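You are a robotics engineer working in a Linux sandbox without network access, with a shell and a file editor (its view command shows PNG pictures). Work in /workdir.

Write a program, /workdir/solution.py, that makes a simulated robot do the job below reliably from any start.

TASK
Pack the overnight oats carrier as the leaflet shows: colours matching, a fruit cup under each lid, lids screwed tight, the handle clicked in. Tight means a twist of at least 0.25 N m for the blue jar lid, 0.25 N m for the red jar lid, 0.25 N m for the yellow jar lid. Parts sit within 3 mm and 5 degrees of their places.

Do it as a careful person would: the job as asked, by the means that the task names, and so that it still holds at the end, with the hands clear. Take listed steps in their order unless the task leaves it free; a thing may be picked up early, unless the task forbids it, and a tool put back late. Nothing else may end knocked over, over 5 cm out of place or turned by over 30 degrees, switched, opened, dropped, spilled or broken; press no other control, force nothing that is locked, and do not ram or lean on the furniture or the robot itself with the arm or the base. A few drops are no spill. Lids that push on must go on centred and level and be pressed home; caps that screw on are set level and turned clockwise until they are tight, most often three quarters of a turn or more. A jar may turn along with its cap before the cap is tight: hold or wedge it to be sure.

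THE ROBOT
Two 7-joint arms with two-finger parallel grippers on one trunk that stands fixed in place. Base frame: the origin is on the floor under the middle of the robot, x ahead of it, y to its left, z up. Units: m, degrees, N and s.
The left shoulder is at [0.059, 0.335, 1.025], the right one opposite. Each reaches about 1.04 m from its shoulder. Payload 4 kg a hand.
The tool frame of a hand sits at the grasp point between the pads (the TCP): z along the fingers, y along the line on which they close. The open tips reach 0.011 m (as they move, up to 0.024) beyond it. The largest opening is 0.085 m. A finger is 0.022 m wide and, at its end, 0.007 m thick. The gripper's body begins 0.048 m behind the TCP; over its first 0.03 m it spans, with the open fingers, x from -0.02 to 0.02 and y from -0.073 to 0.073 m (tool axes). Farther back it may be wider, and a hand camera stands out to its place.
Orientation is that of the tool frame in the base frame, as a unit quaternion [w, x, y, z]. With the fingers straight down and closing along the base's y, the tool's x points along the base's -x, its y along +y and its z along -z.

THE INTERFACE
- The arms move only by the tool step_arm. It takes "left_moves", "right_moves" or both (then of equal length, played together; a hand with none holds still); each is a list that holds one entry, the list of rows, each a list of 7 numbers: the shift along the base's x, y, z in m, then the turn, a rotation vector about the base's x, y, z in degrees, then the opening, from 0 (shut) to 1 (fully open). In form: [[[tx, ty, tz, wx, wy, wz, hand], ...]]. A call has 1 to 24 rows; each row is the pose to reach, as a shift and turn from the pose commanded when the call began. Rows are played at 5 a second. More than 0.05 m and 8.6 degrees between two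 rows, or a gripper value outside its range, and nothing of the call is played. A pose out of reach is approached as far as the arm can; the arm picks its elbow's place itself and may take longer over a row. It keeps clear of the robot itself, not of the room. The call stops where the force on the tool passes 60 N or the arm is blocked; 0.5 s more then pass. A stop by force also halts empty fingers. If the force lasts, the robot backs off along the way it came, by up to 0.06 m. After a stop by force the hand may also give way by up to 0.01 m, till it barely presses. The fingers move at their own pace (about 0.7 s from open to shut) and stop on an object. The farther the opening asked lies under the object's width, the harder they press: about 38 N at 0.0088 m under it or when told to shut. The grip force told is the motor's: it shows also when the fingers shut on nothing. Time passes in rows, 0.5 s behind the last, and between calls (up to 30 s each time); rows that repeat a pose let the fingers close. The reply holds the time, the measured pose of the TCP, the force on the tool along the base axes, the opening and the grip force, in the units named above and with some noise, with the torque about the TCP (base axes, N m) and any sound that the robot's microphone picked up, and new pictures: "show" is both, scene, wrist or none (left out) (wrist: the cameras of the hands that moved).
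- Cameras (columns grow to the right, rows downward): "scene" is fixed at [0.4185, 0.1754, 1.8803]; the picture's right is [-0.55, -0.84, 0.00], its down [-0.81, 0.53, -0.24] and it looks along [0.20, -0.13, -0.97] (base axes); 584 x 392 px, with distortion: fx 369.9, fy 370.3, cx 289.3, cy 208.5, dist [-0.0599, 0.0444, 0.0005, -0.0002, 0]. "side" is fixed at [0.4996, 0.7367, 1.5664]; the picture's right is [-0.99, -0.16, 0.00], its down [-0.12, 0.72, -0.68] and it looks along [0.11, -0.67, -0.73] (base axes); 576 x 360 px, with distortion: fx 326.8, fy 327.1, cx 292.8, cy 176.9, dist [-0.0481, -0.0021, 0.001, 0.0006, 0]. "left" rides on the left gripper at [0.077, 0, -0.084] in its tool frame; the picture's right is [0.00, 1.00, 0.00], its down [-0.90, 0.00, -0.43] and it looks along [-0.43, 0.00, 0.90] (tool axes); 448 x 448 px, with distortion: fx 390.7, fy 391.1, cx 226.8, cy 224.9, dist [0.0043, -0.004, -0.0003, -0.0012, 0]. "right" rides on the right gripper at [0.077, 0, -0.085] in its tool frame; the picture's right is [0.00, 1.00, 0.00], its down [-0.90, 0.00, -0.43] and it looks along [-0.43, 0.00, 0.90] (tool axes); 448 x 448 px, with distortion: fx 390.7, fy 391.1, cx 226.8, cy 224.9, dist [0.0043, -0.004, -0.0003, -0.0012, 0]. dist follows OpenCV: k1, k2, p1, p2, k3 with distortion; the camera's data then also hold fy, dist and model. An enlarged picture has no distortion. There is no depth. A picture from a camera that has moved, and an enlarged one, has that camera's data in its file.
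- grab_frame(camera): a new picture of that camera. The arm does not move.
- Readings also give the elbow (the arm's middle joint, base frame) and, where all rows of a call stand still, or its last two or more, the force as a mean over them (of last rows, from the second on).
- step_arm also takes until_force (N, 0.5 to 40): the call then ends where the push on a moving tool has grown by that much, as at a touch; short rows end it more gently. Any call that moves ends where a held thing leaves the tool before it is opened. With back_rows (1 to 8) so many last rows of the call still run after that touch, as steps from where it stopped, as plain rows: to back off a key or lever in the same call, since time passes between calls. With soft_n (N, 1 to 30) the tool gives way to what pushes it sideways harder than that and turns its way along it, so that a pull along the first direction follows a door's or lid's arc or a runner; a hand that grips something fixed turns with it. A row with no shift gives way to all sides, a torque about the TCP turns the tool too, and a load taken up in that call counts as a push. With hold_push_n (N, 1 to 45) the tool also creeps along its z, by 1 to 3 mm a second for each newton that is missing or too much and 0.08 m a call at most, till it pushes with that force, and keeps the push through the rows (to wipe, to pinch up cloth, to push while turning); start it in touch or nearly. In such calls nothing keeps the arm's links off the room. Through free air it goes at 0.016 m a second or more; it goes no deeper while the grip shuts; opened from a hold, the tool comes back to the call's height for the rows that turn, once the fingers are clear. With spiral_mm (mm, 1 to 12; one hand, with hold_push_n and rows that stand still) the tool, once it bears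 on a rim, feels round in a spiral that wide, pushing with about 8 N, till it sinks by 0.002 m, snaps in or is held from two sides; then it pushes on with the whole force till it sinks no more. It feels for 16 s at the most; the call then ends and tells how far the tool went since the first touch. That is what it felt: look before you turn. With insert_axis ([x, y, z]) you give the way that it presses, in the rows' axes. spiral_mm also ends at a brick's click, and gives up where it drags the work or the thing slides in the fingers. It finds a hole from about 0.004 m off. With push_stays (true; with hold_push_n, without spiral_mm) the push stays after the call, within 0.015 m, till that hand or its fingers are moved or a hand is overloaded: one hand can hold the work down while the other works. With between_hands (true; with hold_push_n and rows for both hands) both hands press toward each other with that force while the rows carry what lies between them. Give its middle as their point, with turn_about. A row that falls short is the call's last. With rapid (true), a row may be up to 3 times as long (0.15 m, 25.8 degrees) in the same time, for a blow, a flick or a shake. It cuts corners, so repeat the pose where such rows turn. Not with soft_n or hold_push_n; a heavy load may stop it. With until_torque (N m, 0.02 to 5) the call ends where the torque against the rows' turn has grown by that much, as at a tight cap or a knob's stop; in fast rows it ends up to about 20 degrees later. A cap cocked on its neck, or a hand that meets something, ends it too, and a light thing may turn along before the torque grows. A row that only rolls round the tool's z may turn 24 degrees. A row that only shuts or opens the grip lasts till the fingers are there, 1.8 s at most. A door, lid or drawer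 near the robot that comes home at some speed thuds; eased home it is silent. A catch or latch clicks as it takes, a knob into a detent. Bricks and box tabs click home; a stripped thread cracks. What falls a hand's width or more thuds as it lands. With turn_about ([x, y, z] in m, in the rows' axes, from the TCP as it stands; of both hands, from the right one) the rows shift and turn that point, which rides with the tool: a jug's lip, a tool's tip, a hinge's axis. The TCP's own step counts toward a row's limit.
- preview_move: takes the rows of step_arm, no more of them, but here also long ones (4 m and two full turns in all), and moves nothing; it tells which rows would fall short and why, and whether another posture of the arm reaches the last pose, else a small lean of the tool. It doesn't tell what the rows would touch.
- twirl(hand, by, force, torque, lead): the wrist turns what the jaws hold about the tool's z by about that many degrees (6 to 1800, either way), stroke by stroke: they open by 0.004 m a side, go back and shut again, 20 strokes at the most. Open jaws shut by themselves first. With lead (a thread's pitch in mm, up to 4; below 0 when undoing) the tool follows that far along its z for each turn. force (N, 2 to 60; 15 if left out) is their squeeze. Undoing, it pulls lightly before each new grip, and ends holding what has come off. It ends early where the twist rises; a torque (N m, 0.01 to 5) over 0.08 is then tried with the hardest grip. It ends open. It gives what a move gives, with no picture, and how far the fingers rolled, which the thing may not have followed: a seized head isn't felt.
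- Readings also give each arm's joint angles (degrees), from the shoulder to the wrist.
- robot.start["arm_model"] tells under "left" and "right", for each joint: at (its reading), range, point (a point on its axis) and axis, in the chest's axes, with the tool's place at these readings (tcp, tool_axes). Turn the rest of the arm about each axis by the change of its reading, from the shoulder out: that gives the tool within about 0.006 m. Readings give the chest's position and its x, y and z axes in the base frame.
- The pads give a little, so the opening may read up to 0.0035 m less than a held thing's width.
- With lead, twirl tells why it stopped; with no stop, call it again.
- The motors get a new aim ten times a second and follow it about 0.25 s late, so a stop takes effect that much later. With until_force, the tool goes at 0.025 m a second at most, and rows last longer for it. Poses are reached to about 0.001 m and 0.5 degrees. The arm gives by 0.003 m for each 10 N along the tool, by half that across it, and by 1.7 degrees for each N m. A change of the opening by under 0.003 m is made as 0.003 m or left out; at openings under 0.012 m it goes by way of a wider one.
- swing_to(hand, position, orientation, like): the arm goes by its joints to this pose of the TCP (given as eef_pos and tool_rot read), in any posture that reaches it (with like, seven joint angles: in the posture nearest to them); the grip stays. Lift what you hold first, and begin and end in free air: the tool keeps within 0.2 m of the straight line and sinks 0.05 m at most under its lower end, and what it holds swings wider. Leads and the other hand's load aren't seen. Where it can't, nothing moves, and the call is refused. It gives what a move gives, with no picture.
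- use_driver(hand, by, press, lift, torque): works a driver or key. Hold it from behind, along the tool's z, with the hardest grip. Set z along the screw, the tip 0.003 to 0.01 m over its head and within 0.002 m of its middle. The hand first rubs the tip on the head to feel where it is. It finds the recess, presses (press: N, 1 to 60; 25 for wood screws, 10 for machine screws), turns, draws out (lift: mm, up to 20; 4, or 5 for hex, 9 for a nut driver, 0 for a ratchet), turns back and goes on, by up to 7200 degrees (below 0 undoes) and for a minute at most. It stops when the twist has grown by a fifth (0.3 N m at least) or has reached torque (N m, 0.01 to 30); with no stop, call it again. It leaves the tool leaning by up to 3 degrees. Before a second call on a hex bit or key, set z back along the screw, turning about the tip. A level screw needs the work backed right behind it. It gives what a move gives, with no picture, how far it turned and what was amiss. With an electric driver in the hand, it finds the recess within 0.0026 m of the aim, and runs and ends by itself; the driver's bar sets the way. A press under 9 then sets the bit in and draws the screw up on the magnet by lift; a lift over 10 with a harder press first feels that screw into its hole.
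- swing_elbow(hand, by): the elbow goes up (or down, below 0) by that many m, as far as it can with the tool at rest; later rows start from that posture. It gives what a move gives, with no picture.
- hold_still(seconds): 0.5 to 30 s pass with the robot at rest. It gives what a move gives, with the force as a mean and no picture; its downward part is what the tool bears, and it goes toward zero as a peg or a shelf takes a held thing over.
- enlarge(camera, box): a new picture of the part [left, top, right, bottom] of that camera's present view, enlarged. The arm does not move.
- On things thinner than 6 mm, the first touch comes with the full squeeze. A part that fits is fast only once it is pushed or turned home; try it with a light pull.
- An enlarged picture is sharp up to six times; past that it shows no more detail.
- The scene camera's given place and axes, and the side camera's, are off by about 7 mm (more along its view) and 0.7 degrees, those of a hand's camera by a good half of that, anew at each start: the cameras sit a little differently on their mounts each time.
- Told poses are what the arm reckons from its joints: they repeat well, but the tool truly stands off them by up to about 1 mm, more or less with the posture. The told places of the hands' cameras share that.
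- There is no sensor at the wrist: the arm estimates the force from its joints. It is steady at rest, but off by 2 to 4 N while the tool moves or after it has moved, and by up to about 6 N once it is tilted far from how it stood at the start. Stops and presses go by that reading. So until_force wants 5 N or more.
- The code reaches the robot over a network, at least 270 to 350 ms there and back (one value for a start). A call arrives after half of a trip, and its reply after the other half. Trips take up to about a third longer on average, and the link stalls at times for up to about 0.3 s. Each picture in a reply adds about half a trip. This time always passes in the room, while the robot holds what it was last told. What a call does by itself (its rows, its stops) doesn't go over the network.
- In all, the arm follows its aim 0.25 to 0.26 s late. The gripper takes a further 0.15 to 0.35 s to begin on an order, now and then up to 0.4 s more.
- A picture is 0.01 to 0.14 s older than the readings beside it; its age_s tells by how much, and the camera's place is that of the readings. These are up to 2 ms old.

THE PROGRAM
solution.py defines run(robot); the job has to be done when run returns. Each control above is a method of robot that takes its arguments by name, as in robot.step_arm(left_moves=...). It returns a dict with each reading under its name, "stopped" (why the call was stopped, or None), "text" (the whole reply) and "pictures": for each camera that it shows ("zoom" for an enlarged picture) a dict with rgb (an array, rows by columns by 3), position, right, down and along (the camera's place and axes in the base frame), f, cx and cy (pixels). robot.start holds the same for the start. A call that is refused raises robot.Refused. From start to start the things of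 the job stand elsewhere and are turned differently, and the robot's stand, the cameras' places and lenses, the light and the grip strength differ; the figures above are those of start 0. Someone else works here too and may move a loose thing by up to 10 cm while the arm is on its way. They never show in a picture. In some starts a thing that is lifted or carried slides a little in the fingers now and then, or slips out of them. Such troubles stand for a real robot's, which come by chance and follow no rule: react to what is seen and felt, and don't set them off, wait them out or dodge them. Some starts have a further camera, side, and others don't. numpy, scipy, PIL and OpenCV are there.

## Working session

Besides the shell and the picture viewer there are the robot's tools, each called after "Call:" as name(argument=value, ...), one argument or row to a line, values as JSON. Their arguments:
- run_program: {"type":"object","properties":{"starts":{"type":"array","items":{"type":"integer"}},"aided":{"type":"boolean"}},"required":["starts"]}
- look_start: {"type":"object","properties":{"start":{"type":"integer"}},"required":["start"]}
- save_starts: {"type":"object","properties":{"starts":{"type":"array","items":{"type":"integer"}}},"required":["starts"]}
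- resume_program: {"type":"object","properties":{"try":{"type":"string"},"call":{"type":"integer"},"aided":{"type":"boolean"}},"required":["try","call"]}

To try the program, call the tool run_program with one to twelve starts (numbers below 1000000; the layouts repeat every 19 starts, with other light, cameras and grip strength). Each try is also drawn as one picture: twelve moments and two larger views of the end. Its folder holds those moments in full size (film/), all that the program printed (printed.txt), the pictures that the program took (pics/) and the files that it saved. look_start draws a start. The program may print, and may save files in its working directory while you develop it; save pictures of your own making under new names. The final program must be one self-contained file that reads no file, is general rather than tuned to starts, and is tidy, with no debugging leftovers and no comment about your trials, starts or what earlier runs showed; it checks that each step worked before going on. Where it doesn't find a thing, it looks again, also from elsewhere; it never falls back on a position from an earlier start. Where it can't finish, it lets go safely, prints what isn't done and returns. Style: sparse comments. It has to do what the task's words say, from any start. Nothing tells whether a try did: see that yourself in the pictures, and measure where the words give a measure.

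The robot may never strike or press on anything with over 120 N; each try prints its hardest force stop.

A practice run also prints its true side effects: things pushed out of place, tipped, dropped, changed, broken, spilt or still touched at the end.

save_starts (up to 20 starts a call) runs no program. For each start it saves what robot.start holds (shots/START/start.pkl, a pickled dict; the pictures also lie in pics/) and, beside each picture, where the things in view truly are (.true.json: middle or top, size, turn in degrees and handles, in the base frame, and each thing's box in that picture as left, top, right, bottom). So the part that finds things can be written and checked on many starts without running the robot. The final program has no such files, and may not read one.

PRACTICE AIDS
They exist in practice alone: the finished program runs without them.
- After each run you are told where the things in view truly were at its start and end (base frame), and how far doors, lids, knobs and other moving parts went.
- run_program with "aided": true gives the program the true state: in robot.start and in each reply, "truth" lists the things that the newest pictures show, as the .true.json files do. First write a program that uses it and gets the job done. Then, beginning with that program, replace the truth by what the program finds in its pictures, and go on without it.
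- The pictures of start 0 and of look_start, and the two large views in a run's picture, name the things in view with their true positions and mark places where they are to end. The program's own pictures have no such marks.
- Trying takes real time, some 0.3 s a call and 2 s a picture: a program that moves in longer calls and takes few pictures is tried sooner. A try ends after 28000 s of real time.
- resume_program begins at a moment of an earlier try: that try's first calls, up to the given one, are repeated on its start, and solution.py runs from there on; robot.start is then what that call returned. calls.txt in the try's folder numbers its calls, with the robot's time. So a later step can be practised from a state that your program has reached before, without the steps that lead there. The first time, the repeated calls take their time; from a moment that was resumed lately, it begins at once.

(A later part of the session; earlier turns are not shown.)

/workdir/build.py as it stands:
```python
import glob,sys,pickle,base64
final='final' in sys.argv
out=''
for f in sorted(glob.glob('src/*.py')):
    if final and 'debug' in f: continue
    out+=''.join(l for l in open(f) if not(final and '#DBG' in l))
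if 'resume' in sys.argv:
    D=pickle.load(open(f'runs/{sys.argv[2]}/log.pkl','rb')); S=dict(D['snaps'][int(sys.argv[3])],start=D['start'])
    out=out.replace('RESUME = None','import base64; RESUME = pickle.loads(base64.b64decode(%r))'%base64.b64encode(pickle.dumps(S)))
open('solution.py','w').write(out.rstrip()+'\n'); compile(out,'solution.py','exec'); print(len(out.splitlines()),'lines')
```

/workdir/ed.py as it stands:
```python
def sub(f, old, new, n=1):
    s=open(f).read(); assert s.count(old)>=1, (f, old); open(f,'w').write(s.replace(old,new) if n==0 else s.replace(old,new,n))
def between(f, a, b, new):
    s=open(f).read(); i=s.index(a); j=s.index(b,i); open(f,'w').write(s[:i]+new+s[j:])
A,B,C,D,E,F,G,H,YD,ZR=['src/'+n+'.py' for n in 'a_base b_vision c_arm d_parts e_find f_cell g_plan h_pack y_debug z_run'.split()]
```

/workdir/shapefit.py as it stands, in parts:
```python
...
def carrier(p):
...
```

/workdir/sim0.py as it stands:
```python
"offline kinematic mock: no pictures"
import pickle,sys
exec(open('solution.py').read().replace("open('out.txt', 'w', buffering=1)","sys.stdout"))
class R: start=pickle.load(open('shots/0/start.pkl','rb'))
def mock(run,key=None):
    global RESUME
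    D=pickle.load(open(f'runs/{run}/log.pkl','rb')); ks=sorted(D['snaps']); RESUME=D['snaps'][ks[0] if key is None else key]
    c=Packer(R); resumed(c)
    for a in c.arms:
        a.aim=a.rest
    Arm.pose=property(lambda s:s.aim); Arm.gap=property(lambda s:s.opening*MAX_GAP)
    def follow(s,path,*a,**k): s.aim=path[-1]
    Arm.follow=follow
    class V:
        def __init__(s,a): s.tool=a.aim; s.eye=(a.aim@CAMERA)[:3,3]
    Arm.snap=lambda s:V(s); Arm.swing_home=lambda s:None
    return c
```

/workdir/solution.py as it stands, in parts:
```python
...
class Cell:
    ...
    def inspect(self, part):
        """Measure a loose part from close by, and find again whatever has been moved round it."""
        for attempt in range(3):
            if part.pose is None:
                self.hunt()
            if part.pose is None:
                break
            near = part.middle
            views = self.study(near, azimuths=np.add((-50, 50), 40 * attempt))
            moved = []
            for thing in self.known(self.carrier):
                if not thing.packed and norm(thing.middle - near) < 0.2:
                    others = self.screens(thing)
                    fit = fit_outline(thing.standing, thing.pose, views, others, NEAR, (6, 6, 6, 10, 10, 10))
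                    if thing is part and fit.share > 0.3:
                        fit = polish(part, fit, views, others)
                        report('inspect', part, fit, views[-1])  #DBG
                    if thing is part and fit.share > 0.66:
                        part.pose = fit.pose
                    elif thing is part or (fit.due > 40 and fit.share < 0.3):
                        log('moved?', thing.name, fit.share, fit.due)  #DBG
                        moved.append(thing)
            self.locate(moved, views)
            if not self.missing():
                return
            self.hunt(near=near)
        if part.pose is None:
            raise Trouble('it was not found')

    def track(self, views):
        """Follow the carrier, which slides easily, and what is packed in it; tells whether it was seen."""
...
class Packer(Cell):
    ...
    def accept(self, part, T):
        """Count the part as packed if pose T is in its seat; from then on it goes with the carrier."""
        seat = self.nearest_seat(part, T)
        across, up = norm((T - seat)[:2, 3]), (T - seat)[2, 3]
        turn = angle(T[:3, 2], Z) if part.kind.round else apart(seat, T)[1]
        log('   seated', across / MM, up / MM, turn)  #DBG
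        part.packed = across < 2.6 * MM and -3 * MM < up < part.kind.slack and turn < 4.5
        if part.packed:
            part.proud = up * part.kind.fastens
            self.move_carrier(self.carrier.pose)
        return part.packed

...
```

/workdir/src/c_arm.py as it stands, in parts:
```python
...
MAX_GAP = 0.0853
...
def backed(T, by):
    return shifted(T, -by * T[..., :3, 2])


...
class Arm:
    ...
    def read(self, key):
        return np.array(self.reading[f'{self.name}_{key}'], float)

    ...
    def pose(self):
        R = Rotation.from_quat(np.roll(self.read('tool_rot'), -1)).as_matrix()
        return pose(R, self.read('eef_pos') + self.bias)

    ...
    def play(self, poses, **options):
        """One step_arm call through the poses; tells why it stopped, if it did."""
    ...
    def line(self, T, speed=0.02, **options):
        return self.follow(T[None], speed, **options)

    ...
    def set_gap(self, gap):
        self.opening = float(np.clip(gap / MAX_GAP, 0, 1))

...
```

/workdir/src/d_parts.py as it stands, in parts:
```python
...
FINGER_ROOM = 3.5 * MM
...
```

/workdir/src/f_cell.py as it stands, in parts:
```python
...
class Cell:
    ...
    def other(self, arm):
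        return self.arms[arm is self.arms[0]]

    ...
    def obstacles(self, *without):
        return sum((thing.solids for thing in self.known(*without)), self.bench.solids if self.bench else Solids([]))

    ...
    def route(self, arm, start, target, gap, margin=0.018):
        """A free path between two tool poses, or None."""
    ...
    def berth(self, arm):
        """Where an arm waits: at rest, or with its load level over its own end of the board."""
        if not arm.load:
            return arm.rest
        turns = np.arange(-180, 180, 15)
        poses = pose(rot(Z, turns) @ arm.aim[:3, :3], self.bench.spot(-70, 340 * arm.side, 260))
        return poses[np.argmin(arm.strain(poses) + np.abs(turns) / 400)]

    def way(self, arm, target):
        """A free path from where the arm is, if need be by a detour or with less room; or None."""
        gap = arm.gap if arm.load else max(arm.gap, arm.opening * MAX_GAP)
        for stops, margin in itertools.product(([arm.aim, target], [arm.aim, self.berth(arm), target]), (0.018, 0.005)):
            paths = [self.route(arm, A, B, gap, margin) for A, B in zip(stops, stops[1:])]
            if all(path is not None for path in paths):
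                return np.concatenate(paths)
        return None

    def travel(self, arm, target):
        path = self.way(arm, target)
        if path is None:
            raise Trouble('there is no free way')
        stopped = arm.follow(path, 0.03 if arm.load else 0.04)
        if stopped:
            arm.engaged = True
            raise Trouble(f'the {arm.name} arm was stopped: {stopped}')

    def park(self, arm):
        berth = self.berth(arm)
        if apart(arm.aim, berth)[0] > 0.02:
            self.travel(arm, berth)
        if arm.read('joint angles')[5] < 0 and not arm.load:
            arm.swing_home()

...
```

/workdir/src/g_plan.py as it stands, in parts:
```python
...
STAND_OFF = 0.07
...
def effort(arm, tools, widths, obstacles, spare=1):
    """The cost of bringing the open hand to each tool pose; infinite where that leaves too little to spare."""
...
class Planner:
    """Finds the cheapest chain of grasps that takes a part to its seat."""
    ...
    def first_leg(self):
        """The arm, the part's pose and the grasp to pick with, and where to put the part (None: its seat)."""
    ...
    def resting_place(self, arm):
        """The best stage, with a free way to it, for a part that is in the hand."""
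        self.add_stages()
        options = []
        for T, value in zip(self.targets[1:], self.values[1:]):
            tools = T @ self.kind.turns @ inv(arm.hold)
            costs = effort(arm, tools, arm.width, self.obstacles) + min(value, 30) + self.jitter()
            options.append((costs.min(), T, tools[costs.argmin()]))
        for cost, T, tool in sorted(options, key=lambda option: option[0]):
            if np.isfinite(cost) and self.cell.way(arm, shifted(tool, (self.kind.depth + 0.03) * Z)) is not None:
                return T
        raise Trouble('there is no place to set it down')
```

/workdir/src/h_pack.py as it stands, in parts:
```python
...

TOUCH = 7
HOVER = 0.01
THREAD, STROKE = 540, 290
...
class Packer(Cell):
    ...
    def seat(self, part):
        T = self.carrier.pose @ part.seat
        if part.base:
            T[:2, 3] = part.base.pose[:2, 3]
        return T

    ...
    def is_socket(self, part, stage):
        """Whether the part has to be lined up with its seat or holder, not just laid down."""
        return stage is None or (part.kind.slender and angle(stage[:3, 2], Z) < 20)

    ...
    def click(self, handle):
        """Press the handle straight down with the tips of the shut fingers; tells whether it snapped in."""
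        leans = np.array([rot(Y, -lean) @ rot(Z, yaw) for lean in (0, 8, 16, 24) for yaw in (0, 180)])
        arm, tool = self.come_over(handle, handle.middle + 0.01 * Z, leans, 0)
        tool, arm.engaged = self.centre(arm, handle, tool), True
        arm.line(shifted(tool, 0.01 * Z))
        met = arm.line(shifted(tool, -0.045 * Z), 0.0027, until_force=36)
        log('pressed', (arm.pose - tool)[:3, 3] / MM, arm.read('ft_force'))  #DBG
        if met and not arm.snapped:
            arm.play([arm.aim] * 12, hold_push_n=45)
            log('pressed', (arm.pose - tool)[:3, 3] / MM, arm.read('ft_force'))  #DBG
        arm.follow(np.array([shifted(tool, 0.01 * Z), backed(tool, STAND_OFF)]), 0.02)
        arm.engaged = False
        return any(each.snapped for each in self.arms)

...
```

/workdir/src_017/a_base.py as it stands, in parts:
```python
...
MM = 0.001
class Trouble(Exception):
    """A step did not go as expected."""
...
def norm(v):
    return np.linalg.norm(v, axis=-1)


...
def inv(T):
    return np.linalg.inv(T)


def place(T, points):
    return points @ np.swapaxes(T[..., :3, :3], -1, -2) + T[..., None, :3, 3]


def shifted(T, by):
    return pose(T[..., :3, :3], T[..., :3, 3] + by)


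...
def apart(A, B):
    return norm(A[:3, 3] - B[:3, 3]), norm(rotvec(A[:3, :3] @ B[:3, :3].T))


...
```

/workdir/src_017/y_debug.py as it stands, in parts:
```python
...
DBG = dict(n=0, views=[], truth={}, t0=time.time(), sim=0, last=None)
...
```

```bash
cd /workdir && cat > e2.py <<'EOF'
from ed import *
between(H,"        arm.line(shifted(tool, 0.01 * Z))\n        met","        arm.follow(np.array([shifted(tool, 0.01 * Z), backed",'''        if not arm.follow(shifted(tool, np.outer((0.01, -0.015), Z)), 0.004, until_force=TOUCH):
            raise Trouble('the fingers did not meet it')
        log('touched', (arm.pose - tool)[:3, 3] / MM)  #DBG
        arm.play([arm.aim] * 12, hold_push_n=PRESS)
        log('pressed', (arm.pose - tool)[:3, 3] / MM, arm.read('ft_force'))  #DBG
''')
sub(H,"TOUCH = 7\n","TOUCH, PRESS = 7, 45\n")
sub(H,"for lean in (0, 8, 16, 24)","for lean in (0, 5, 10)")
between(F,'''    def way(self''','''    def park(self''','''    def way(self, arm, target):
        """A free path from where the arm is, by a detour or with less room if need be, and that room."""
        gap = arm.gap if arm.load else max(arm.gap, arm.opening * MAX_GAP)
        for margin, stops in itertools.product((0.018, 0.006), ([arm.aim, target], [arm.aim, self.berth(arm), target])):
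            paths = [self.route(arm, A, B, gap, margin) for A, B in zip(stops, stops[1:])]
            if all(path is not None for path in paths):
                return np.concatenate(paths), margin
        return None

    def travel(self, arm, target):
        way = self.way(arm, target)
        if way is None:
            raise Trouble('there is no free way')
        path, margin = way
        if margin < 0.01 or len(path) > 60: log('   tight or long way', margin, len(path))  #DBG
        stopped = arm.follow(path, min(0.03 if arm.load else 0.04, 2.5 * margin))
        if stopped:
            arm.engaged = True
            raise Trouble(f'the {arm.name} arm was stopped: {stopped}')

''')
sub(G,"self.cell.way(arm, shifted(tool, (self.kind.depth + 0.03) * Z)) is not None:","self.cell.way(arm, shifted(tool, (self.kind.depth + 0.04) * Z)):")
EOF
python3 e2.py && python3 build.py && cat > t21.py <<'EOF'
"route check for all picks & puts, from run snapshots"
exec(open('sim0.py').read())
import time
log=lambda *a:None
for run in sys.argv[1:]:
    c=mock(run); out=[]; t=time.time()
    for p in c.parts:
        try:
            for k in range(4):
                arm,p.pose,g,st=Planner(c,p,0).first_leg()
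                G=p.kind.grasps[g]; arm.width=p.kind.widths[g]; c.park(c.other(arm)); arm.set_gap(arm.width+2*FINGER_ROOM)
                w=c.way(arm,backed(p.pose@G,STAND_OFF))
                if not w or w[1]<.01: out.append((p.name,'pick',w and w[1]))
                arm.load,arm.hold=p,inv(G); arm.set_gap(arm.width)
                arm.aim=shifted(p.pose@G,Z*(p.kind.depth+HOVER+max(c.bench.top-place(p.pose,p.kind.hull)[:,2].min(),0)))
                tools=(c.seat(p) if st is None else st)@p.kind.turns@inv(arm.hold)
                costs=effort(arm,tools,arm.width,c.obstacles(p),0); h=HOVER+(p.kind.depth+p.kind.sag)*c.is_socket(p,st)
                shift,turn=np.array([apart(shifted(tool,h*Z),arm.aim) for tool in tools]).T
                tool=tools[np.argmin(costs+np.minimum(turn/4+shift*100,3))]
                w=c.way(arm,shifted(tool,(h+.012)*Z))
                L=w and norm(np.diff(w[0][:,:3,3],axis=0)).sum()/norm((tool-arm.aim)[:3,3])
                if not w or w[1]<.01 or L>2: out.append((p.name,'put',w and w[1],L and round(L,1)))
                p.pose=tool@arm.hold; arm.load=None; arm.aim=backed(tool,STAND_OFF)
                if st is None: break
                out.append((p.name,'stage'))
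        except Trouble as e: out.append((p.name,str(e)))
        p.pose=c.seat(p); p.packed=True
    print(run,round(time.time()-t),out)
EOF
python3 t21.py 017_start{0,3,6,13,23,26,28,29,33,35} | sed 's/np.float64//g'
```

```text
1753 lines
017_start0 4 [('red jar', 'stage'), ('red jar', 'put', 0.018, (2.2)), ('yellow spoon', 'put', 0.018, (2.3)), ('handle', 'put', 0.018, (2.2))]Traceback (most recent call last):
  File "/workdir/t21.py", line 6, in <module>
    c=mock(run); out=[]; t=time.time()
  File "<string>", line 8, in mock
  File "<string>", line 990, in __init__
  File "<string>", line 514, in __init__
  File "<string>", line 11, in <lambda>
AttributeError: 'Arm' object has no attribute 'aim'
```

```bash
cd /workdir && sed -i 's/    c=Packer(R); resumed(c)/    Arm.aim=np.eye(4); c=Packer(R); resumed(c)/' sim0.py && python3 t21.py 017_start{0,3,6,13,23,26,28,29,33,35} | sed 's/np.float64//g'
```

```text
017_start0 4 [('red jar', 'stage'), ('red jar', 'put', 0.018, (2.2)), ('yellow spoon', 'put', 0.018, (2.3)), ('handle', 'put', 0.018, (2.2))]
017_start3 6 [('left ice pack', 'put', 0.018, (2.1)), ('left ice pack', 'stage'), ('right ice pack', 'stage'), ('yellow spoon', 'put', 0.018, (2.3)), ('handle', 'put', 0.018, (2.2))]
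017_start6 4 [('yellow spoon', 'put', 0.018, (2.3)), ('handle', 'put', 0.018, (2.2))]
017_start13 4 [('blue lid', 'put', 0.018, (2.1)), ('yellow spoon', 'put', 0.018, (2.3)), ('handle', 'put', 0.018, (2.2))]
017_start23 4 [('blue lid', 'put', 0.018, (2.1)), ('left ice pack', 'put', 0.018, (2.2)), ('yellow spoon', 'put', 0.018, (2.3)), ('handle', 'put', 0.018, (2.2))]
017_start26 4 [('yellow spoon', 'put', 0.018, (2.3)), ('handle', 'put', 0.018, (2.2))]
017_start28 4 [('blue jar', 'stage'), ('yellow jar', 'put', 0.018, (2.0)), ('yellow spoon', 'put', 0.018, (2.3)), ('handle', 'put', 0.018, (2.2))]
017_start29 5 [('blue jar', 'stage'), ('blue jar', 'put', 0.018, (2.3)), ('yellow jar', 'stage'), ('blue cup', 'put', 0.018, (2.0)), ('yellow spoon', 'put', 0.018, (2.2)), ('handle', 'put', 0.018, (2.2))]
017_start33 6 [('red jar', 'stage'), ('yellow lid', 'put', 0.018, (3.2)), ('left ice pack', 'put', 0.018, (2.6)), ('left ice pack', 'stage'), ('left ice pack', 'stage'), ('yellow spoon', 'put', 0.018, (2.3)), ('handle', 'put', 0.018, (2.2))]
017_start35 4 [('yellow spoon', 'put', 0.018, (2.3)), ('handle', 'put', 0.018, (2.2))]
```

```bash
cd /workdir && cat > e3.py <<'EOF'
from ed import *
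sub(F,'''            moved = []
''','''            if norm(near - self.carrier.middle) < 0.15:
                self.track(views)
            moved = []
''')
sub(H,"across < 2.6 * MM","across < 3.2 * MM")
EOF
python3 e3.py && python3 build.py && python3 -m pyflakes solution.py 2>&1 | head
```

```text
1755 lines
python3.13: No module named pyflakes
```

Call:
run_program(
  starts=[39,40,41,43,45,46,47,49,50,53,55,56],
  aided=true,
)

```text
start 39: the program ran to its end; ended at 1456 s after 622 calls; force stops 0; side effects: none; picture: runs/018_start39/film.png
truly, at the start (base frame, m): blue oats jar middle [0.625, 0.24, 0.789], turned -90.0 degrees; blueberry cup middle [0.778, 0.207, 0.767], turned -20.0 degrees; blue picnic spoon middle [0.715, -0.3, 0.806], turned -90.0 degrees; red oats jar middle [0.608, 0.449, 0.765], turned 7.0 degrees; raspberry cup middle [0.71, 0.23, 0.767], turned -90.0 degrees; red picnic spoon middle [0.715, -0.355, 0.806], turned -90.0 degrees; yellow oats jar middle [0.723, 0.447, 0.765], turned 4.0 degrees; banana cup middle [0.71, 0.31, 0.767], turned -90.0 degrees; yellow picnic spoon middle [0.715, -0.245, 0.806], turned -90.0 degrees; ice pack middle [0.756, -0.416, 0.783], turned 77.0 degrees; ice pack middle [0.639, 0.144, 0.783], turned 116.0 degrees; blue jar lid middle [0.588, -0.442, 0.768], turned -54.0 degrees; red jar lid middle [0.812, -0.296, 0.768], turned -160.0 degrees; yellow jar lid middle [0.601, -0.343, 0.768], turned -28.0 degrees; carry handle middle [0.8, -0.05, 0.826], turned -90.0 degrees
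truly, at the end (base frame, m): blue oats jar middle [0.645, 0.027, 0.795], turned -5.0 degrees; blueberry cup middle [0.645, 0.027, 0.829], turned -28.0 degrees; blue picnic spoon middle [0.693, 0.023, 0.812], turned -95.0 degrees; red oats jar middle [0.638, -0.05, 0.795], turned -4.0 degrees; raspberry cup middle [0.638, -0.05, 0.829], turned -136.0 degrees; red picnic spoon middle [0.686, -0.054, 0.812], turned -94.0 degrees; yellow oats jar middle [0.631, -0.128, 0.795], turned -95.0 degrees; banana cup middle [0.632, -0.128, 0.829], turned 131.0 degrees; yellow picnic spoon middle [0.678, -0.132, 0.812], turned -96.0 degrees; ice pack middle [0.711, -0.105, 0.789], turned 85.0 degrees; ice pack middle [0.72, -0.009, 0.789], turned 85.0 degrees; blue jar lid middle [0.645, 0.027, 0.83], turned 156.0 degrees; red jar lid middle [0.638, -0.05, 0.83], turned 43.0 degrees; yellow jar lid middle [0.631, -0.128, 0.83], turned -139.0 degrees; carry handle middle [0.662, -0.053, 0.833], turned -95.0 degrees
truly, parts that move: cutlery drawer slides from 0 (shut) to 340 (open) mm: 0 at the start, 0 to 0 on the way, 0 at the end
red jar: it has moved
The carrier is packed.

start 40: the program ran to its end; ended at 1179 s after 469 calls; force stops 0; side effects: none; picture: runs/018_start40/film.png
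truly, at the start (base frame, m): blue oats jar middle [0.513, 0.285, 0.765], turned -175.0 degrees; blueberry cup middle [0.807, 0.174, 0.767], turned -69.0 degrees; blue picnic spoon middle [0.715, -0.25, 0.806], turned -90.0 degrees; red oats jar middle [0.621, 0.4, 0.789], turned 119.0 degrees; raspberry cup middle [0.71, 0.28, 0.767], turned -90.0 degrees; red picnic spoon middle [0.715, -0.305, 0.806], turned -90.0 degrees; yellow oats jar middle [0.638, 0.2, 0.789], turned 159.0 degrees; banana cup middle [0.71, 0.36, 0.767], turned -90.0 degrees; yellow picnic spoon middle [0.715, -0.195, 0.806], turned -90.0 degrees; ice pack middle [0.775, -0.267, 0.783], turned 177.0 degrees; ice pack middle [0.696, 0.481, 0.749], turned -178.0 degrees; blue jar lid middle [0.609, -0.409, 0.768], turned 135.0 degrees; red jar lid middle [0.751, -0.376, 0.768], turned 120.0 degrees; yellow jar lid middle [0.625, -0.29, 0.768], turned -90.0 degrees; carry handle middle [0.8, 0.0, 0.826], turned -90.0 degrees; jar carrier middle [0.661, 0.0, 0.771], turned -90.0 degrees
truly, at the end (base frame, m): blue oats jar middle [0.637, 0.079, 0.795], turned 0.0 degrees; blueberry cup middle [0.637, 0.08, 0.829], turned 19.0 degrees; blue picnic spoon middle [0.685, 0.078, 0.812], turned -91.0 degrees; red oats jar middle [0.637, 0.001, 0.795], turned -180.0 degrees; raspberry cup middle [0.637, 0.001, 0.829], turned -123.0 degrees; red picnic spoon middle [0.685, 0.0, 0.812], turned -90.0 degrees; yellow oats jar middle [0.637, -0.077, 0.795], turned -179.0 degrees; banana cup middle [0.637, -0.077, 0.829], turned -21.0 degrees; yellow picnic spoon middle [0.685, -0.077, 0.812], turned -90.0 degrees; ice pack middle [0.715, -0.047, 0.789], turned -90.0 degrees; ice pack middle [0.715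, 0.048, 0.789], turned -90.0 degrees; blue jar lid middle [0.637, 0.079, 0.83], turned -126.0 degrees; red jar lid middle [0.637, 0.001, 0.83], turned -25.0 degrees; yellow jar lid middle [0.637, -0.077, 0.83], turned -49.0 degrees; carry handle middle [0.662, 0.001, 0.833], turned -90.0 degrees
The carrier is packed.

start 41: the program ran to its end; ended at 1186 s after 486 calls; force stops 0; side effects: none; picture: runs/018_start41/film.png
truly, at the start (base frame, m): blue oats jar middle [0.625, 0.39, 0.789], turned -90.0 degrees; blueberry cup middle [0.812, 0.464, 0.767], turned -88.0 degrees; blue picnic spoon middle [0.715, -0.15, 0.806], turned -90.0 degrees; red oats jar middle [0.586, 0.505, 0.789], turned 118.0 degrees; raspberry cup middle [0.71, 0.38, 0.767], turned -90.0 degrees; red picnic spoon middle [0.715, -0.205, 0.806], turned -90.0 degrees; yellow oats jar middle [0.641, 0.316, 0.789], turned -69.0 degrees; banana cup middle [0.722, 0.469, 0.767], turned -63.0 degrees; yellow picnic spoon middle [0.715, -0.095, 0.806], turned -90.0 degrees; ice pack middle [0.759, -0.38, 0.749], turned 14.0 degrees; ice pack middle [0.786, 0.284, 0.783], turned 118.0 degrees; blue jar lid middle [0.606, -0.298, 0.768], turned -111.0 degrees; red jar lid middle [0.635, -0.143, 0.768], turned -25.0 degrees; yellow jar lid middle [0.807, -0.161, 0.768], turned 46.0 degrees; carry handle middle [0.8, 0.1, 0.826], turned -90.0 degrees; cutlery drawer middle [0.23, 0.888, 0.738], slid to 0.0 (shut 0.0, open 0.34)
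truly, at the end (base frame, m): blue oats jar middle [0.652, 0.176, 0.795], turned -6.0 degrees; blueberry cup middle [0.651, 0.175, 0.829], turned -26.0 degrees; blue picnic spoon middle [0.699, 0.172, 0.812], turned -96.0 degrees; red oats jar middle [0.644, 0.098, 0.795], turned 174.0 degrees; raspberry cup middle [0.644, 0.098, 0.829], turned -77.0 degrees; red picnic spoon middle [0.691, 0.094, 0.812], turned -95.0 degrees; yellow oats jar middle [0.636, 0.021, 0.795], turned -6.0 degrees; banana cup middle [0.637, 0.021, 0.829], turned 5.0 degrees; yellow picnic spoon middle [0.684, 0.016, 0.812], turned -95.0 degrees; ice pack middle [0.715, 0.043, 0.789], turned -95.0 degrees; ice pack middle [0.726, 0.137, 0.789], turned -96.0 degrees; blue jar lid middle [0.652, 0.176, 0.83], turned 22.0 degrees; red jar lid middle [0.644, 0.098, 0.83], turned 124.0 degrees; yellow jar lid middle [0.636, 0.021, 0.83], turned -106.0 degrees; carry handle middle [0.668, 0.096, 0.833], turned -96.0 degrees
truly, parts that move: cutlery drawer slides from 0 (shut) to 340 (open) mm: 0 at the start, 0 to 0 on the way, 0 at the end
right ice pack: it could not be lifted
blue spoon: there is no free way
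The carrier is packed.

start 43: the program ran to its end; ended at 1132 s after 453 calls; force stops 0; side effects: none; picture: runs/018_start43/film.png
truly, at the start (base frame, m): blue oats jar middle [0.523, 0.189, 0.765], turned -69.0 degrees; blueberry cup middle [0.777, 0.132, 0.767], turned -58.0 degrees; blue picnic spoon middle [0.715, -0.3, 0.806], turned -90.0 degrees; red oats jar middle [0.509, 0.314, 0.765], turned 16.0 degrees; raspberry cup middle [0.702, 0.241, 0.767], turned -141.0 degrees; red picnic spoon middle [0.715, -0.355, 0.806], turned -90.0 degrees; yellow oats jar middle [0.671, 0.151, 0.789], turned 124.0 degrees; banana cup middle [0.663, 0.341, 0.767], turned 74.0 degrees; yellow picnic spoon middle [0.715, -0.245, 0.806], turned -90.0 degrees; ice pack middle [0.773, -0.243, 0.783], turned 176.0 degrees; ice pack middle [0.765, 0.283, 0.783], turned -103.0 degrees; blue jar lid middle [0.572, -0.38, 0.766], turned 3.0 degrees; red jar lid middle [0.596, -0.287, 0.768], turned -139.0 degrees; yellow jar lid middle [0.766, -0.423, 0.768], turned 3.0 degrees; carry handle middle [0.8, -0.05, 0.826], turned -90.0 degrees; jar carrier middle [0.661, -0.05, 0.771], turned -90.0 degrees
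truly, at the end (base frame, m): blue oats jar middle [0.641, 0.03, 0.795], turned 180.0 degrees; blueberry cup middle [0.641, 0.03, 0.829], turned 24.0 degrees; blue picnic spoon middle [0.688, 0.029, 0.812], turned -90.0 degrees; red oats jar middle [0.641, -0.048, 0.795], turned 90.0 degrees; raspberry cup middle [0.641, -0.048, 0.829], turned 172.0 degrees; red picnic spoon middle [0.688, -0.049, 0.812], turned -90.0 degrees; yellow oats jar middle [0.641, -0.126, 0.795], turned 90.0 degrees; banana cup middle [0.64, -0.126, 0.829], turned 52.0 degrees; yellow picnic spoon middle [0.688, -0.127, 0.812], turned -90.0 degrees; ice pack middle [0.719, -0.096, 0.789], turned -90.0 degrees; ice pack middle [0.718, 0.0, 0.789], turned -90.0 degrees; blue jar lid middle [0.641, 0.03, 0.83], turned 103.0 degrees; red jar lid middle [0.641, -0.048, 0.83], turned -99.0 degrees; yellow jar lid middle [0.641, -0.126, 0.83], turned 94.0 degrees; carry handle middle [0.665, -0.048, 0.833], turned -90.0 degrees
The carrier is packed.

start 45: the program ran to its end; ended at 2894 s after 1306 calls; force stops 0; side effects: none; picture: runs/018_start45/film.png
truly, at the start (base frame, m): blue oats jar middle [0.625, 0.39, 0.789], turned -90.0 degrees; blueberry cup middle [0.787, 0.403, 0.767], turned 152.0 degrees; blue picnic spoon middle [0.715, -0.15, 0.806], turned -90.0 degrees; red oats jar middle [0.583, 0.508, 0.789], turned 162.0 degrees; raspberry cup middle [0.71, 0.38, 0.767], turned -90.0 degrees; red picnic spoon middle [0.715, -0.205, 0.806], turned -90.0 degrees; yellow oats jar middle [0.631, 0.294, 0.789], turned -151.0 degrees; banana cup middle [0.695, 0.453, 0.767], turned -152.0 degrees; yellow picnic spoon middle [0.715, -0.095, 0.806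], turned -90.0 degrees; ice pack middle [0.653, -0.27, 0.783], turned 27.0 degrees; ice pack middle [0.8, 0.495, 0.783], turned 93.0 degrees; blue jar lid middle [0.794, -0.273, 0.768], turned 152.0 degrees; red jar lid middle [0.569, -0.092, 0.765], turned 78.0 degrees; yellow jar lid middle [0.625, -0.19, 0.768], turned -90.0 degrees; carry handle middle [0.8, 0.1, 0.826], turned -90.0 degrees; jar carrier middle [0.661, 0.1, 0.771], turned -90.0 degrees
truly, at the end (base frame, m): blue oats jar middle [0.642, 0.178, 0.795], turned -2.0 degrees; blueberry cup middle [0.642, 0.178, 0.829], turned 14.0 degrees; blue picnic spoon middle [0.689, 0.176, 0.812], turned -92.0 degrees; red oats jar middle [0.639, 0.1, 0.795], turned 178.0 degrees; raspberry cup middle [0.639, 0.1, 0.829], turned -74.0 degrees; red picnic spoon middle [0.688, -0.006, 0.784], turned -126.0 degrees; yellow oats jar middle [0.637, 0.022, 0.795], turned 178.0 degrees; banana cup middle [0.637, 0.022, 0.829], turned -66.0 degrees; yellow picnic spoon middle [0.715, -0.095, 0.806], turned -90.0 degrees; ice pack middle [0.715, 0.05, 0.789], turned -92.0 degrees; ice pack middle [0.719, 0.145, 0.789], turned 88.0 degrees; blue jar lid middle [0.642, 0.178, 0.83], turned -11.0 degrees; red jar lid middle [0.639, 0.1, 0.83], turned -14.0 degrees; yellow jar lid middle [0.637, 0.022, 0.83], turned 49.0 degrees; carry handle middle [0.8, 0.1, 0.826], turned -90.0 degrees
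yellow jar: the left arm was stopped: stopped in row 7 (left hand): the held thing left the tool; the commanded pose is now the measured one
red spoon: the right arm was stopped: stopped in row 13 (right hand): the held thing left the tool; the commanded pose is now the measured one
red spoon: it was not found
red spoon: it was not found
red spoon: no grasp reaches it
red spoon: no grasp reaches it
red spoon: no grasp reaches it
red spoon: no grasp reaches it
red spoon: no grasp reaches it
red spoon: no grasp reaches it
Stopped: the red spoon could not be packed
Not done: red spoon, yellow spoon, handle

start 46: the program ran to its end; ended at 1093 s after 441 calls; force stops 0; side effects: none; picture: runs/018_start46/film.png
truly, at the start (base frame, m): blue oats jar middle [0.625, 0.39, 0.789], turned -90.0 degrees; blueberry cup middle [0.819, 0.285, 0.767], turned 60.0 degrees; blue picnic spoon middle [0.715, -0.15, 0.806], turned -90.0 degrees; red oats jar middle [0.588, 0.462, 0.789], turned 178.0 degrees; raspberry cup middle [0.71, 0.38, 0.767], turned -90.0 degrees; red picnic spoon middle [0.715, -0.205, 0.806], turned -90.0 degrees; yellow oats jar middle [0.51, 0.282, 0.765], turned 97.0 degrees; banana cup middle [0.698, 0.487, 0.767], turned -96.0 degrees; yellow picnic spoon middle [0.715, -0.095, 0.806], turned -90.0 degrees; ice pack middle [0.743, -0.328, 0.783], turned -39.0 degrees; ice pack middle [0.808, 0.585, 0.749], turned -26.0 degrees; blue jar lid middle [0.592, -0.268, 0.768], turned -35.0 degrees; red jar lid middle [0.563, -0.174, 0.763], turned 78.0 degrees; yellow jar lid middle [0.78, -0.167, 0.768], turned -23.0 degrees; carry handle middle [0.8, 0.1, 0.826], turned -90.0 degrees; jar carrier middle [0.661, 0.1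, 0.771], turned -90.0 degrees
truly, at the end (base frame, m): blue oats jar middle [0.643, 0.177, 0.795], turned -2.0 degrees; blueberry cup middle [0.642, 0.178, 0.829], turned -11.0 degrees; blue picnic spoon middle [0.691, 0.176, 0.812], turned -92.0 degrees; red oats jar middle [0.642, 0.099, 0.795], turned -92.0 degrees; raspberry cup middle [0.641, 0.099, 0.829], turned -177.0 degrees; red picnic spoon middle [0.689, 0.097, 0.812], turned -91.0 degrees; yellow oats jar middle [0.639, 0.021, 0.795], turned -2.0 degrees; banana cup middle [0.64, 0.022, 0.829], turned -148.0 degrees; yellow picnic spoon middle [0.687, 0.02, 0.812], turned -91.0 degrees; ice pack middle [0.717, 0.049, 0.789], turned -91.0 degrees; ice pack middle [0.72, 0.145, 0.789], turned 88.0 degrees; blue jar lid middle [0.643, 0.177, 0.83], turned 113.0 degrees; red jar lid middle [0.642, 0.099, 0.83], turned -63.0 degrees; yellow jar lid middle [0.639, 0.021, 0.83], turned -106.0 degrees; carry handle middle [0.666, 0.098, 0.833], turned -91.0 degrees
The carrier is packed.

start 47: the program ran to its end; ended at 1797 s after 856 calls; force stops 0; side effects: jars jar1 on the floor; picture: runs/018_start47/film.png
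truly, at the start (base frame, m): blue oats jar middle [0.784, 0.437, 0.765], turned -28.0 degrees; blueberry cup middle [0.807, 0.133, 0.767], turned 131.0 degrees; blue picnic spoon middle [0.715, -0.3, 0.806], turned -90.0 degrees; red oats jar middle [0.518, 0.287, 0.765], turned -5.0 degrees; raspberry cup middle [0.665, 0.22, 0.767], turned -138.0 degrees; red picnic spoon middle [0.715, -0.355, 0.806], turned -90.0 degrees; yellow oats jar middle [0.51, 0.149, 0.765], turned -90.0 degrees; banana cup middle [0.71, 0.31, 0.767], turned -90.0 degrees; yellow picnic spoon middle [0.715, -0.245, 0.806], turned -90.0 degrees; ice pack middle [0.652, -0.445, 0.783], turned 92.0 degrees; ice pack middle [0.757, 0.244, 0.783], turned -177.0 degrees; blue jar lid middle [0.583, -0.455, 0.768], turned -54.0 degrees; red jar lid middle [0.641, -0.365, 0.768], turned -83.0 degrees; yellow jar lid middle [0.788, -0.334, 0.768], turned -51.0 degrees; carry handle middle [0.8, -0.05, 0.826], turned -90.0 degrees; jar carrier middle [0.661, -0.05, 0.771], turned -90.0 degrees
truly, at the end (base frame, m): blue oats jar middle [0.637, 0.029, 0.795], turned -180.0 degrees; blueberry cup middle [0.807, 0.133, 0.767], turned 131.0 degrees; blue picnic spoon middle [0.715, -0.3, 0.806], turned -90.0 degrees; red oats jar middle [0.336, 1.209, 0.025], turned 40.0 degrees; raspberry cup middle [0.665, 0.22, 0.767], turned -138.0 degrees; red picnic spoon middle [0.715, -0.355, 0.806], turned -90.0 degrees; yellow oats jar middle [0.51, 0.149, 0.765], turned -90.0 degrees; banana cup middle [0.71, 0.31, 0.767], turned -90.0 degrees; yellow picnic spoon middle [0.715, -0.245, 0.806], turned -90.0 degrees; ice pack middle [0.652, -0.445, 0.783], turned 92.0 degrees; ice pack middle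 [0.757, 0.244, 0.783], turned -177.0 degrees; blue jar lid middle [0.583, -0.455, 0.768], turned -54.0 degrees; red jar lid middle [0.641, -0.365, 0.768], turned -83.0 degrees; yellow jar lid middle [0.788, -0.334, 0.768], turned -51.0 degrees; carry handle middle [0.8, -0.05, 0.826], turned -90.0 degrees
blue jar: it has moved
red jar: it could not be lifted
red jar: it was not found
red jar: it was not found
red jar: it was not found
red jar: it was not found
red jar: it was not found
red jar: it was not found
red jar: it was not found
red jar: it was not found
Stopped: the red jar could not be packed
Not done: red jar, yellow jar, blue cup, red cup, yellow cup, blue lid, red lid, yellow lid, left ice pack, right ice pack, blue spoon, red spoon, yellow spoon, handle

start 49: the program ran to its end; ended at 1056 s after 450 calls; force stops 0; side effects: none; picture: runs/018_start49/film.png
truly, at the start (base frame, m): blue oats jar middle [0.622, 0.382, 0.789], turned -127.0 degrees; blueberry cup middle [0.701, 0.471, 0.767], turned 85.0 degrees; blue picnic spoon middle [0.715, -0.2, 0.806], turned -90.0 degrees; red oats jar middle [0.625, 0.471, 0.789], turned -140.0 degrees; raspberry cup middle [0.71, 0.33, 0.767], turned -90.0 degrees; red picnic spoon middle [0.715, -0.255, 0.806], turned -90.0 degrees; yellow oats jar middle [0.54, 0.181, 0.765], turned -163.0 degrees; banana cup middle [0.71, 0.41, 0.767], turned -90.0 degrees; yellow picnic spoon middle [0.715, -0.145, 0.806], turned -90.0 degrees; ice pack middle [0.797, -0.138, 0.783], turned 126.0 degrees; ice pack middle [0.814, 0.44, 0.783], turned -12.0 degrees; blue jar lid middle [0.644, -0.351, 0.768], turned -155.0 degrees; red jar lid middle [0.587, -0.215, 0.768], turned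 71.0 degrees; yellow jar lid middle [0.733, -0.323, 0.768], turned 174.0 degrees; carry handle middle [0.8, 0.05, 0.826], turned -90.0 degrees; jar carrier middle [0.661, 0.05, 0.771], turned -90.0 degrees
truly, at the end (base frame, m): blue oats jar middle [0.639, 0.13, 0.795], turned -90.0 degrees; blueberry cup middle [0.64, 0.129, 0.829], turned -13.0 degrees; blue picnic spoon middle [0.686, 0.13, 0.812], turned -91.0 degrees; red oats jar middle [0.639, 0.052, 0.795], turned -91.0 degrees; raspberry cup middle [0.639, 0.053, 0.829], turned -109.0 degrees; red picnic spoon middle [0.685, 0.052, 0.812], turned -90.0 degrees; yellow oats jar middle [0.638, -0.025, 0.795], turned 90.0 degrees; banana cup middle [0.638, -0.025, 0.829], turned 105.0 degrees; yellow picnic spoon middle [0.685, -0.026, 0.812], turned -90.0 degrees; ice pack middle [0.716, 0.004, 0.789], turned 89.0 degrees; ice pack middle [0.717, 0.099, 0.789], turned 89.0 degrees; blue jar lid middle [0.639, 0.13, 0.83], turned -15.0 degrees; red jar lid middle [0.639, 0.052, 0.83], turned -97.0 degrees; yellow jar lid middle [0.638, -0.025, 0.83], turned 20.0 degrees; carry handle middle [0.663, 0.052, 0.833], turned -90.0 degrees
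The carrier is packed.

start 50: the program ran to its end; ended at 1137 s after 458 calls; force stops 0; side effects: none; picture: runs/018_start50/film.png
truly, at the start (base frame, m): blue oats jar middle [0.815, 0.382, 0.789], turned -148.0 degrees; blueberry cup middle [0.698, 0.214, 0.767], turned -70.0 degrees; blue picnic spoon middle [0.715, -0.25, 0.806], turned -90.0 degrees; red oats jar middle [0.637, 0.412, 0.789], turned -125.0 degrees; raspberry cup middle [0.694, 0.294, 0.767], turned -2.0 degrees; red picnic spoon middle [0.715, -0.305, 0.806], turned -90.0 degrees; yellow oats jar middle [0.625, 0.2, 0.789], turned -90.0 degrees; banana cup middle [0.71, 0.36, 0.767], turned -90.0 degrees; yellow picnic spoon middle [0.715, -0.195, 0.806], turned -90.0 degrees; ice pack middle [0.658, -0.399, 0.783], turned -130.0 degrees; ice pack middle [0.814, 0.229, 0.783], turned -32.0 degrees; blue jar lid middle [0.584, -0.344, 0.768], turned 6.0 degrees; red jar lid middle [0.608, -0.206, 0.768], turned 131.0 degrees; yellow jar lid middle [0.773, -0.317, 0.768], turned 92.0 degrees; carry handle middle [0.8, 0.0, 0.826], turned -90.0 degrees
truly, at the end (base frame, m): blue oats jar middle [0.641, 0.078, 0.795], turned 90.0 degrees; blueberry cup middle [0.64, 0.078, 0.829], turned 31.0 degrees; blue picnic spoon middle [0.688, 0.078, 0.812], turned -90.0 degrees; red oats jar middle [0.641, 0.0, 0.795], turned 0.0 degrees; raspberry cup middle [0.641, -0.001, 0.829], turned -48.0 degrees; red picnic spoon middle [0.688, 0.0, 0.812], turned -90.0 degrees; yellow oats jar middle [0.641, -0.078, 0.795], turned 90.0 degrees; banana cup middle [0.641, -0.078, 0.829], turned -143.0 degrees; yellow picnic spoon middle [0.689, -0.078, 0.812], turned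 -90.0 degrees; ice pack middle [0.719, -0.048, 0.789], turned -90.0 degrees; ice pack middle [0.719, 0.048, 0.789], turned 90.0 degrees; blue jar lid middle [0.641, 0.078, 0.83], turned 85.0 degrees; red jar lid middle [0.641, 0.0, 0.83], turned -84.0 degrees; yellow jar lid middle [0.641, -0.078, 0.83], turned -115.0 degrees; carry handle middle [0.665, 0.0, 0.833], turned -90.0 degrees
The carrier is packed.

start 53: the program ran to its end; ended at 1122 s after 466 calls; force stops 0; side effects: none; picture: runs/018_start53/film.png
truly, at the start (base frame, m): blue oats jar middle [0.625, 0.34, 0.789], turned -90.0 degrees; blueberry cup middle [0.835, 0.286, 0.76], turned 152.0 degrees; blue picnic spoon middle [0.715, -0.2, 0.806], turned -90.0 degrees; red oats jar middle [0.545, 0.528, 0.765], turned 70.0 degrees; raspberry cup middle [0.71, 0.33, 0.767], turned -90.0 degrees; red picnic spoon middle [0.715, -0.255, 0.806], turned -90.0 degrees; yellow oats jar middle [0.599, 0.251, 0.789], turned 43.0 degrees; banana cup middle [0.707, 0.446, 0.767], turned -174.0 degrees; yellow picnic spoon middle [0.715, -0.145, 0.806], turned -90.0 degrees; ice pack middle [0.774, -0.326, 0.783], turned 59.0 degrees; ice pack middle [0.809, 0.414, 0.783], turned -93.0 degrees; blue jar lid middle [0.812, -0.199, 0.768], turned 48.0 degrees; red jar lid middle [0.614, -0.361, 0.768], turned -56.0 degrees; yellow jar lid middle [0.602, -0.24, 0.768], turned 76.0 degrees; carry handle middle [0.8, 0.05, 0.826], turned -90.0 degrees; jar carrier middle [0.661, 0.05, 0.771], turned -90.0 degrees
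truly, at the end (base frame, m): blue oats jar middle [0.638, 0.129, 0.795], turned 0.0 degrees; blueberry cup middle [0.638, 0.129, 0.829], turned 87.0 degrees; blue picnic spoon middle [0.685, 0.129, 0.812], turned -90.0 degrees; red oats jar middle [0.638, 0.052, 0.795], turned 180.0 degrees; raspberry cup middle [0.638, 0.051, 0.829], turned 111.0 degrees; red picnic spoon middle [0.685, 0.051, 0.812], turned -90.0 degrees; yellow oats jar middle [0.638, -0.027, 0.795], turned 90.0 degrees; banana cup middle [0.638, -0.027, 0.829], turned 128.0 degrees; yellow picnic spoon middle [0.685, -0.027, 0.812], turned -90.0 degrees; ice pack middle [0.715, 0.003, 0.789], turned 90.0 degrees; ice pack middle [0.716, 0.099, 0.789], turned -90.0 degrees; blue jar lid middle [0.638, 0.129, 0.83], turned 157.0 degrees; red jar lid middle [0.638, 0.052, 0.83], turned 81.0 degrees; yellow jar lid middle [0.638, -0.027, 0.83], turned -16.0 degrees; carry handle middle [0.662, 0.051, 0.833], turned -90.0 degrees
truly, parts that move: cutlery drawer slides from 0 (shut) to 340 (open) mm: 0 at the start, 0 to 0 on the way, 0 at the end
The carrier is packed.

start 55: the program ran to its end; ended at 957 s after 373 calls; force stops 0; side effects: none; picture: runs/018_start55/film.png
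truly, at the start (base frame, m): blue oats jar middle [0.707, 0.49, 0.765], turned 114.0 degrees; blueberry cup middle [0.746, 0.19, 0.767], turned 8.0 degrees; blue picnic spoon middle [0.715, -0.25, 0.806], turned -90.0 degrees; red oats jar middle [0.603, 0.297, 0.789], turned -41.0 degrees; raspberry cup middle [0.71, 0.28, 0.767], turned -90.0 degrees; red picnic spoon middle [0.715, -0.305, 0.806], turned -90.0 degrees; yellow oats jar middle [0.63, 0.191, 0.789], turned -80.0 degrees; banana cup middle [0.71, 0.36, 0.767], turned -90.0 degrees; yellow picnic spoon middle [0.715, -0.195, 0.806], turned -90.0 degrees; ice pack middle [0.732, -0.364, 0.783], turned 135.0 degrees; ice pack middle [0.809, 0.318, 0.783], turned -105.0 degrees; blue jar lid middle [0.61, -0.447, 0.763], turned -169.0 degrees; red jar lid middle [0.781, -0.257, 0.768], turned 134.0 degrees; yellow jar lid middle [0.594, -0.28, 0.768], turned 60.0 degrees; carry handle middle [0.8, 0.0, 0.826], turned -90.0 degrees; jar carrier middle [0.661, 0.0, 0.771], turned -90.0 degrees
truly, at the end (base frame, m): blue oats jar middle [0.638, 0.079, 0.795], turned 90.0 degrees; blueberry cup middle [0.639, 0.079, 0.829], turned -120.0 degrees; blue picnic spoon middle [0.715, -0.25, 0.806], turned -90.0 degrees; red oats jar middle [0.638, 0.001, 0.795], turned 0.0 degrees; raspberry cup middle [0.638, 0.001, 0.829], turned -126.0 degrees; red picnic spoon middle [0.715, -0.305, 0.806], turned -90.0 degrees; yellow oats jar middle [0.638, -0.077, 0.795], turned -90.0 degrees; banana cup middle [0.638, -0.078, 0.829], turned -150.0 degrees; yellow picnic spoon middle [0.715, -0.195, 0.806], turned -90.0 degrees; ice pack middle [0.732, -0.364, 0.783], turned 135.0 degrees; ice pack middle [0.765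, 0.114, 0.773], turned -78.0 degrees; blue jar lid middle [0.638, 0.079, 0.83], turned 80.0 degrees; red jar lid middle [0.638, 0.001, 0.83], turned 54.0 degrees; yellow jar lid middle [0.638, -0.077, 0.83], turned -171.0 degrees; carry handle middle [0.806, 0.0, 0.827], turned -90.0 degrees
yellow lid: the fingers met something
left ice pack: the left arm was stopped: stopped in row 12 (left hand): the held thing left the tool; the commanded pose is now the measured one
left ice pack: there is no free way
left ice pack: there is no free way
left ice pack: there is no place to set it down
left ice pack: there is no place to set it down
left ice pack: there is no place to set it down
left ice pack: there is no place to set it down
left ice pack: there is no place to set it down
left ice pack: there is no place to set it down
Stopped: the left ice pack could not be packed
Not done: left ice pack, right ice pack, blue spoon, red spoon, yellow spoon, handle

start 56: the program ran to its end; ended at 1039 s after 425 calls; force stops 0; side effects: none; picture: runs/018_start56/film.png
truly, at the start (base frame, m): blue oats jar middle [0.637, 0.394, 0.789], turned -93.0 degrees; blueberry cup middle [0.736, 0.295, 0.767], turned -39.0 degrees; blue picnic spoon middle [0.715, -0.15, 0.806], turned -90.0 degrees; red oats jar middle [0.614, 0.522, 0.789], turned 0.0 degrees; raspberry cup middle [0.71, 0.38, 0.767], turned -90.0 degrees; red picnic spoon middle [0.715, -0.205, 0.806], turned -90.0 degrees; yellow oats jar middle [0.625, 0.3, 0.789], turned -90.0 degrees; banana cup middle [0.739, 0.484, 0.767], turned -57.0 degrees; yellow picnic spoon middle [0.715, -0.095, 0.806], turned -90.0 degrees; ice pack middle [0.62, -0.173, 0.783], turned -61.0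 degrees; ice pack middle [0.594, 0.47, 0.783], turned -176.0 degrees; blue jar lid middle [0.599, -0.295, 0.768], turned 30.0 degrees; red jar lid middle [0.785, -0.122, 0.768], turned -151.0 degrees; yellow jar lid middle [0.771, -0.289, 0.768], turned 81.0 degrees; carry handle middle [0.8, 0.1, 0.826], turned -90.0 degrees
truly, at the end (base frame, m): blue oats jar middle [0.643, 0.176, 0.795], turned -1.0 degrees; blueberry cup middle [0.643, 0.176, 0.829], turned -48.0 degrees; blue picnic spoon middle [0.692, 0.176, 0.812], turned -91.0 degrees; red oats jar middle [0.642, 0.099, 0.795], turned 89.0 degrees; raspberry cup middle [0.643, 0.099, 0.829], turned -50.0 degrees; red picnic spoon middle [0.691, 0.098, 0.812], turned -91.0 degrees; yellow oats jar middle [0.643, 0.021, 0.795], turned 0.0 degrees; banana cup middle [0.643, 0.021, 0.829], turned 11.0 degrees; yellow picnic spoon middle [0.69, 0.02, 0.812], turned -91.0 degrees; ice pack middle [0.721, 0.05, 0.789], turned -91.0 degrees; ice pack middle [0.722, 0.146, 0.789], turned -90.0 degrees; blue jar lid middle [0.643, 0.176, 0.83], turned 163.0 degrees; red jar lid middle [0.642, 0.099, 0.83], turned 112.0 degrees; yellow jar lid middle [0.643, 0.021, 0.83], turned -65.0 degrees; carry handle middle [0.668, 0.099, 0.833], turned -91.0 degrees
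The carrier is packed.
```

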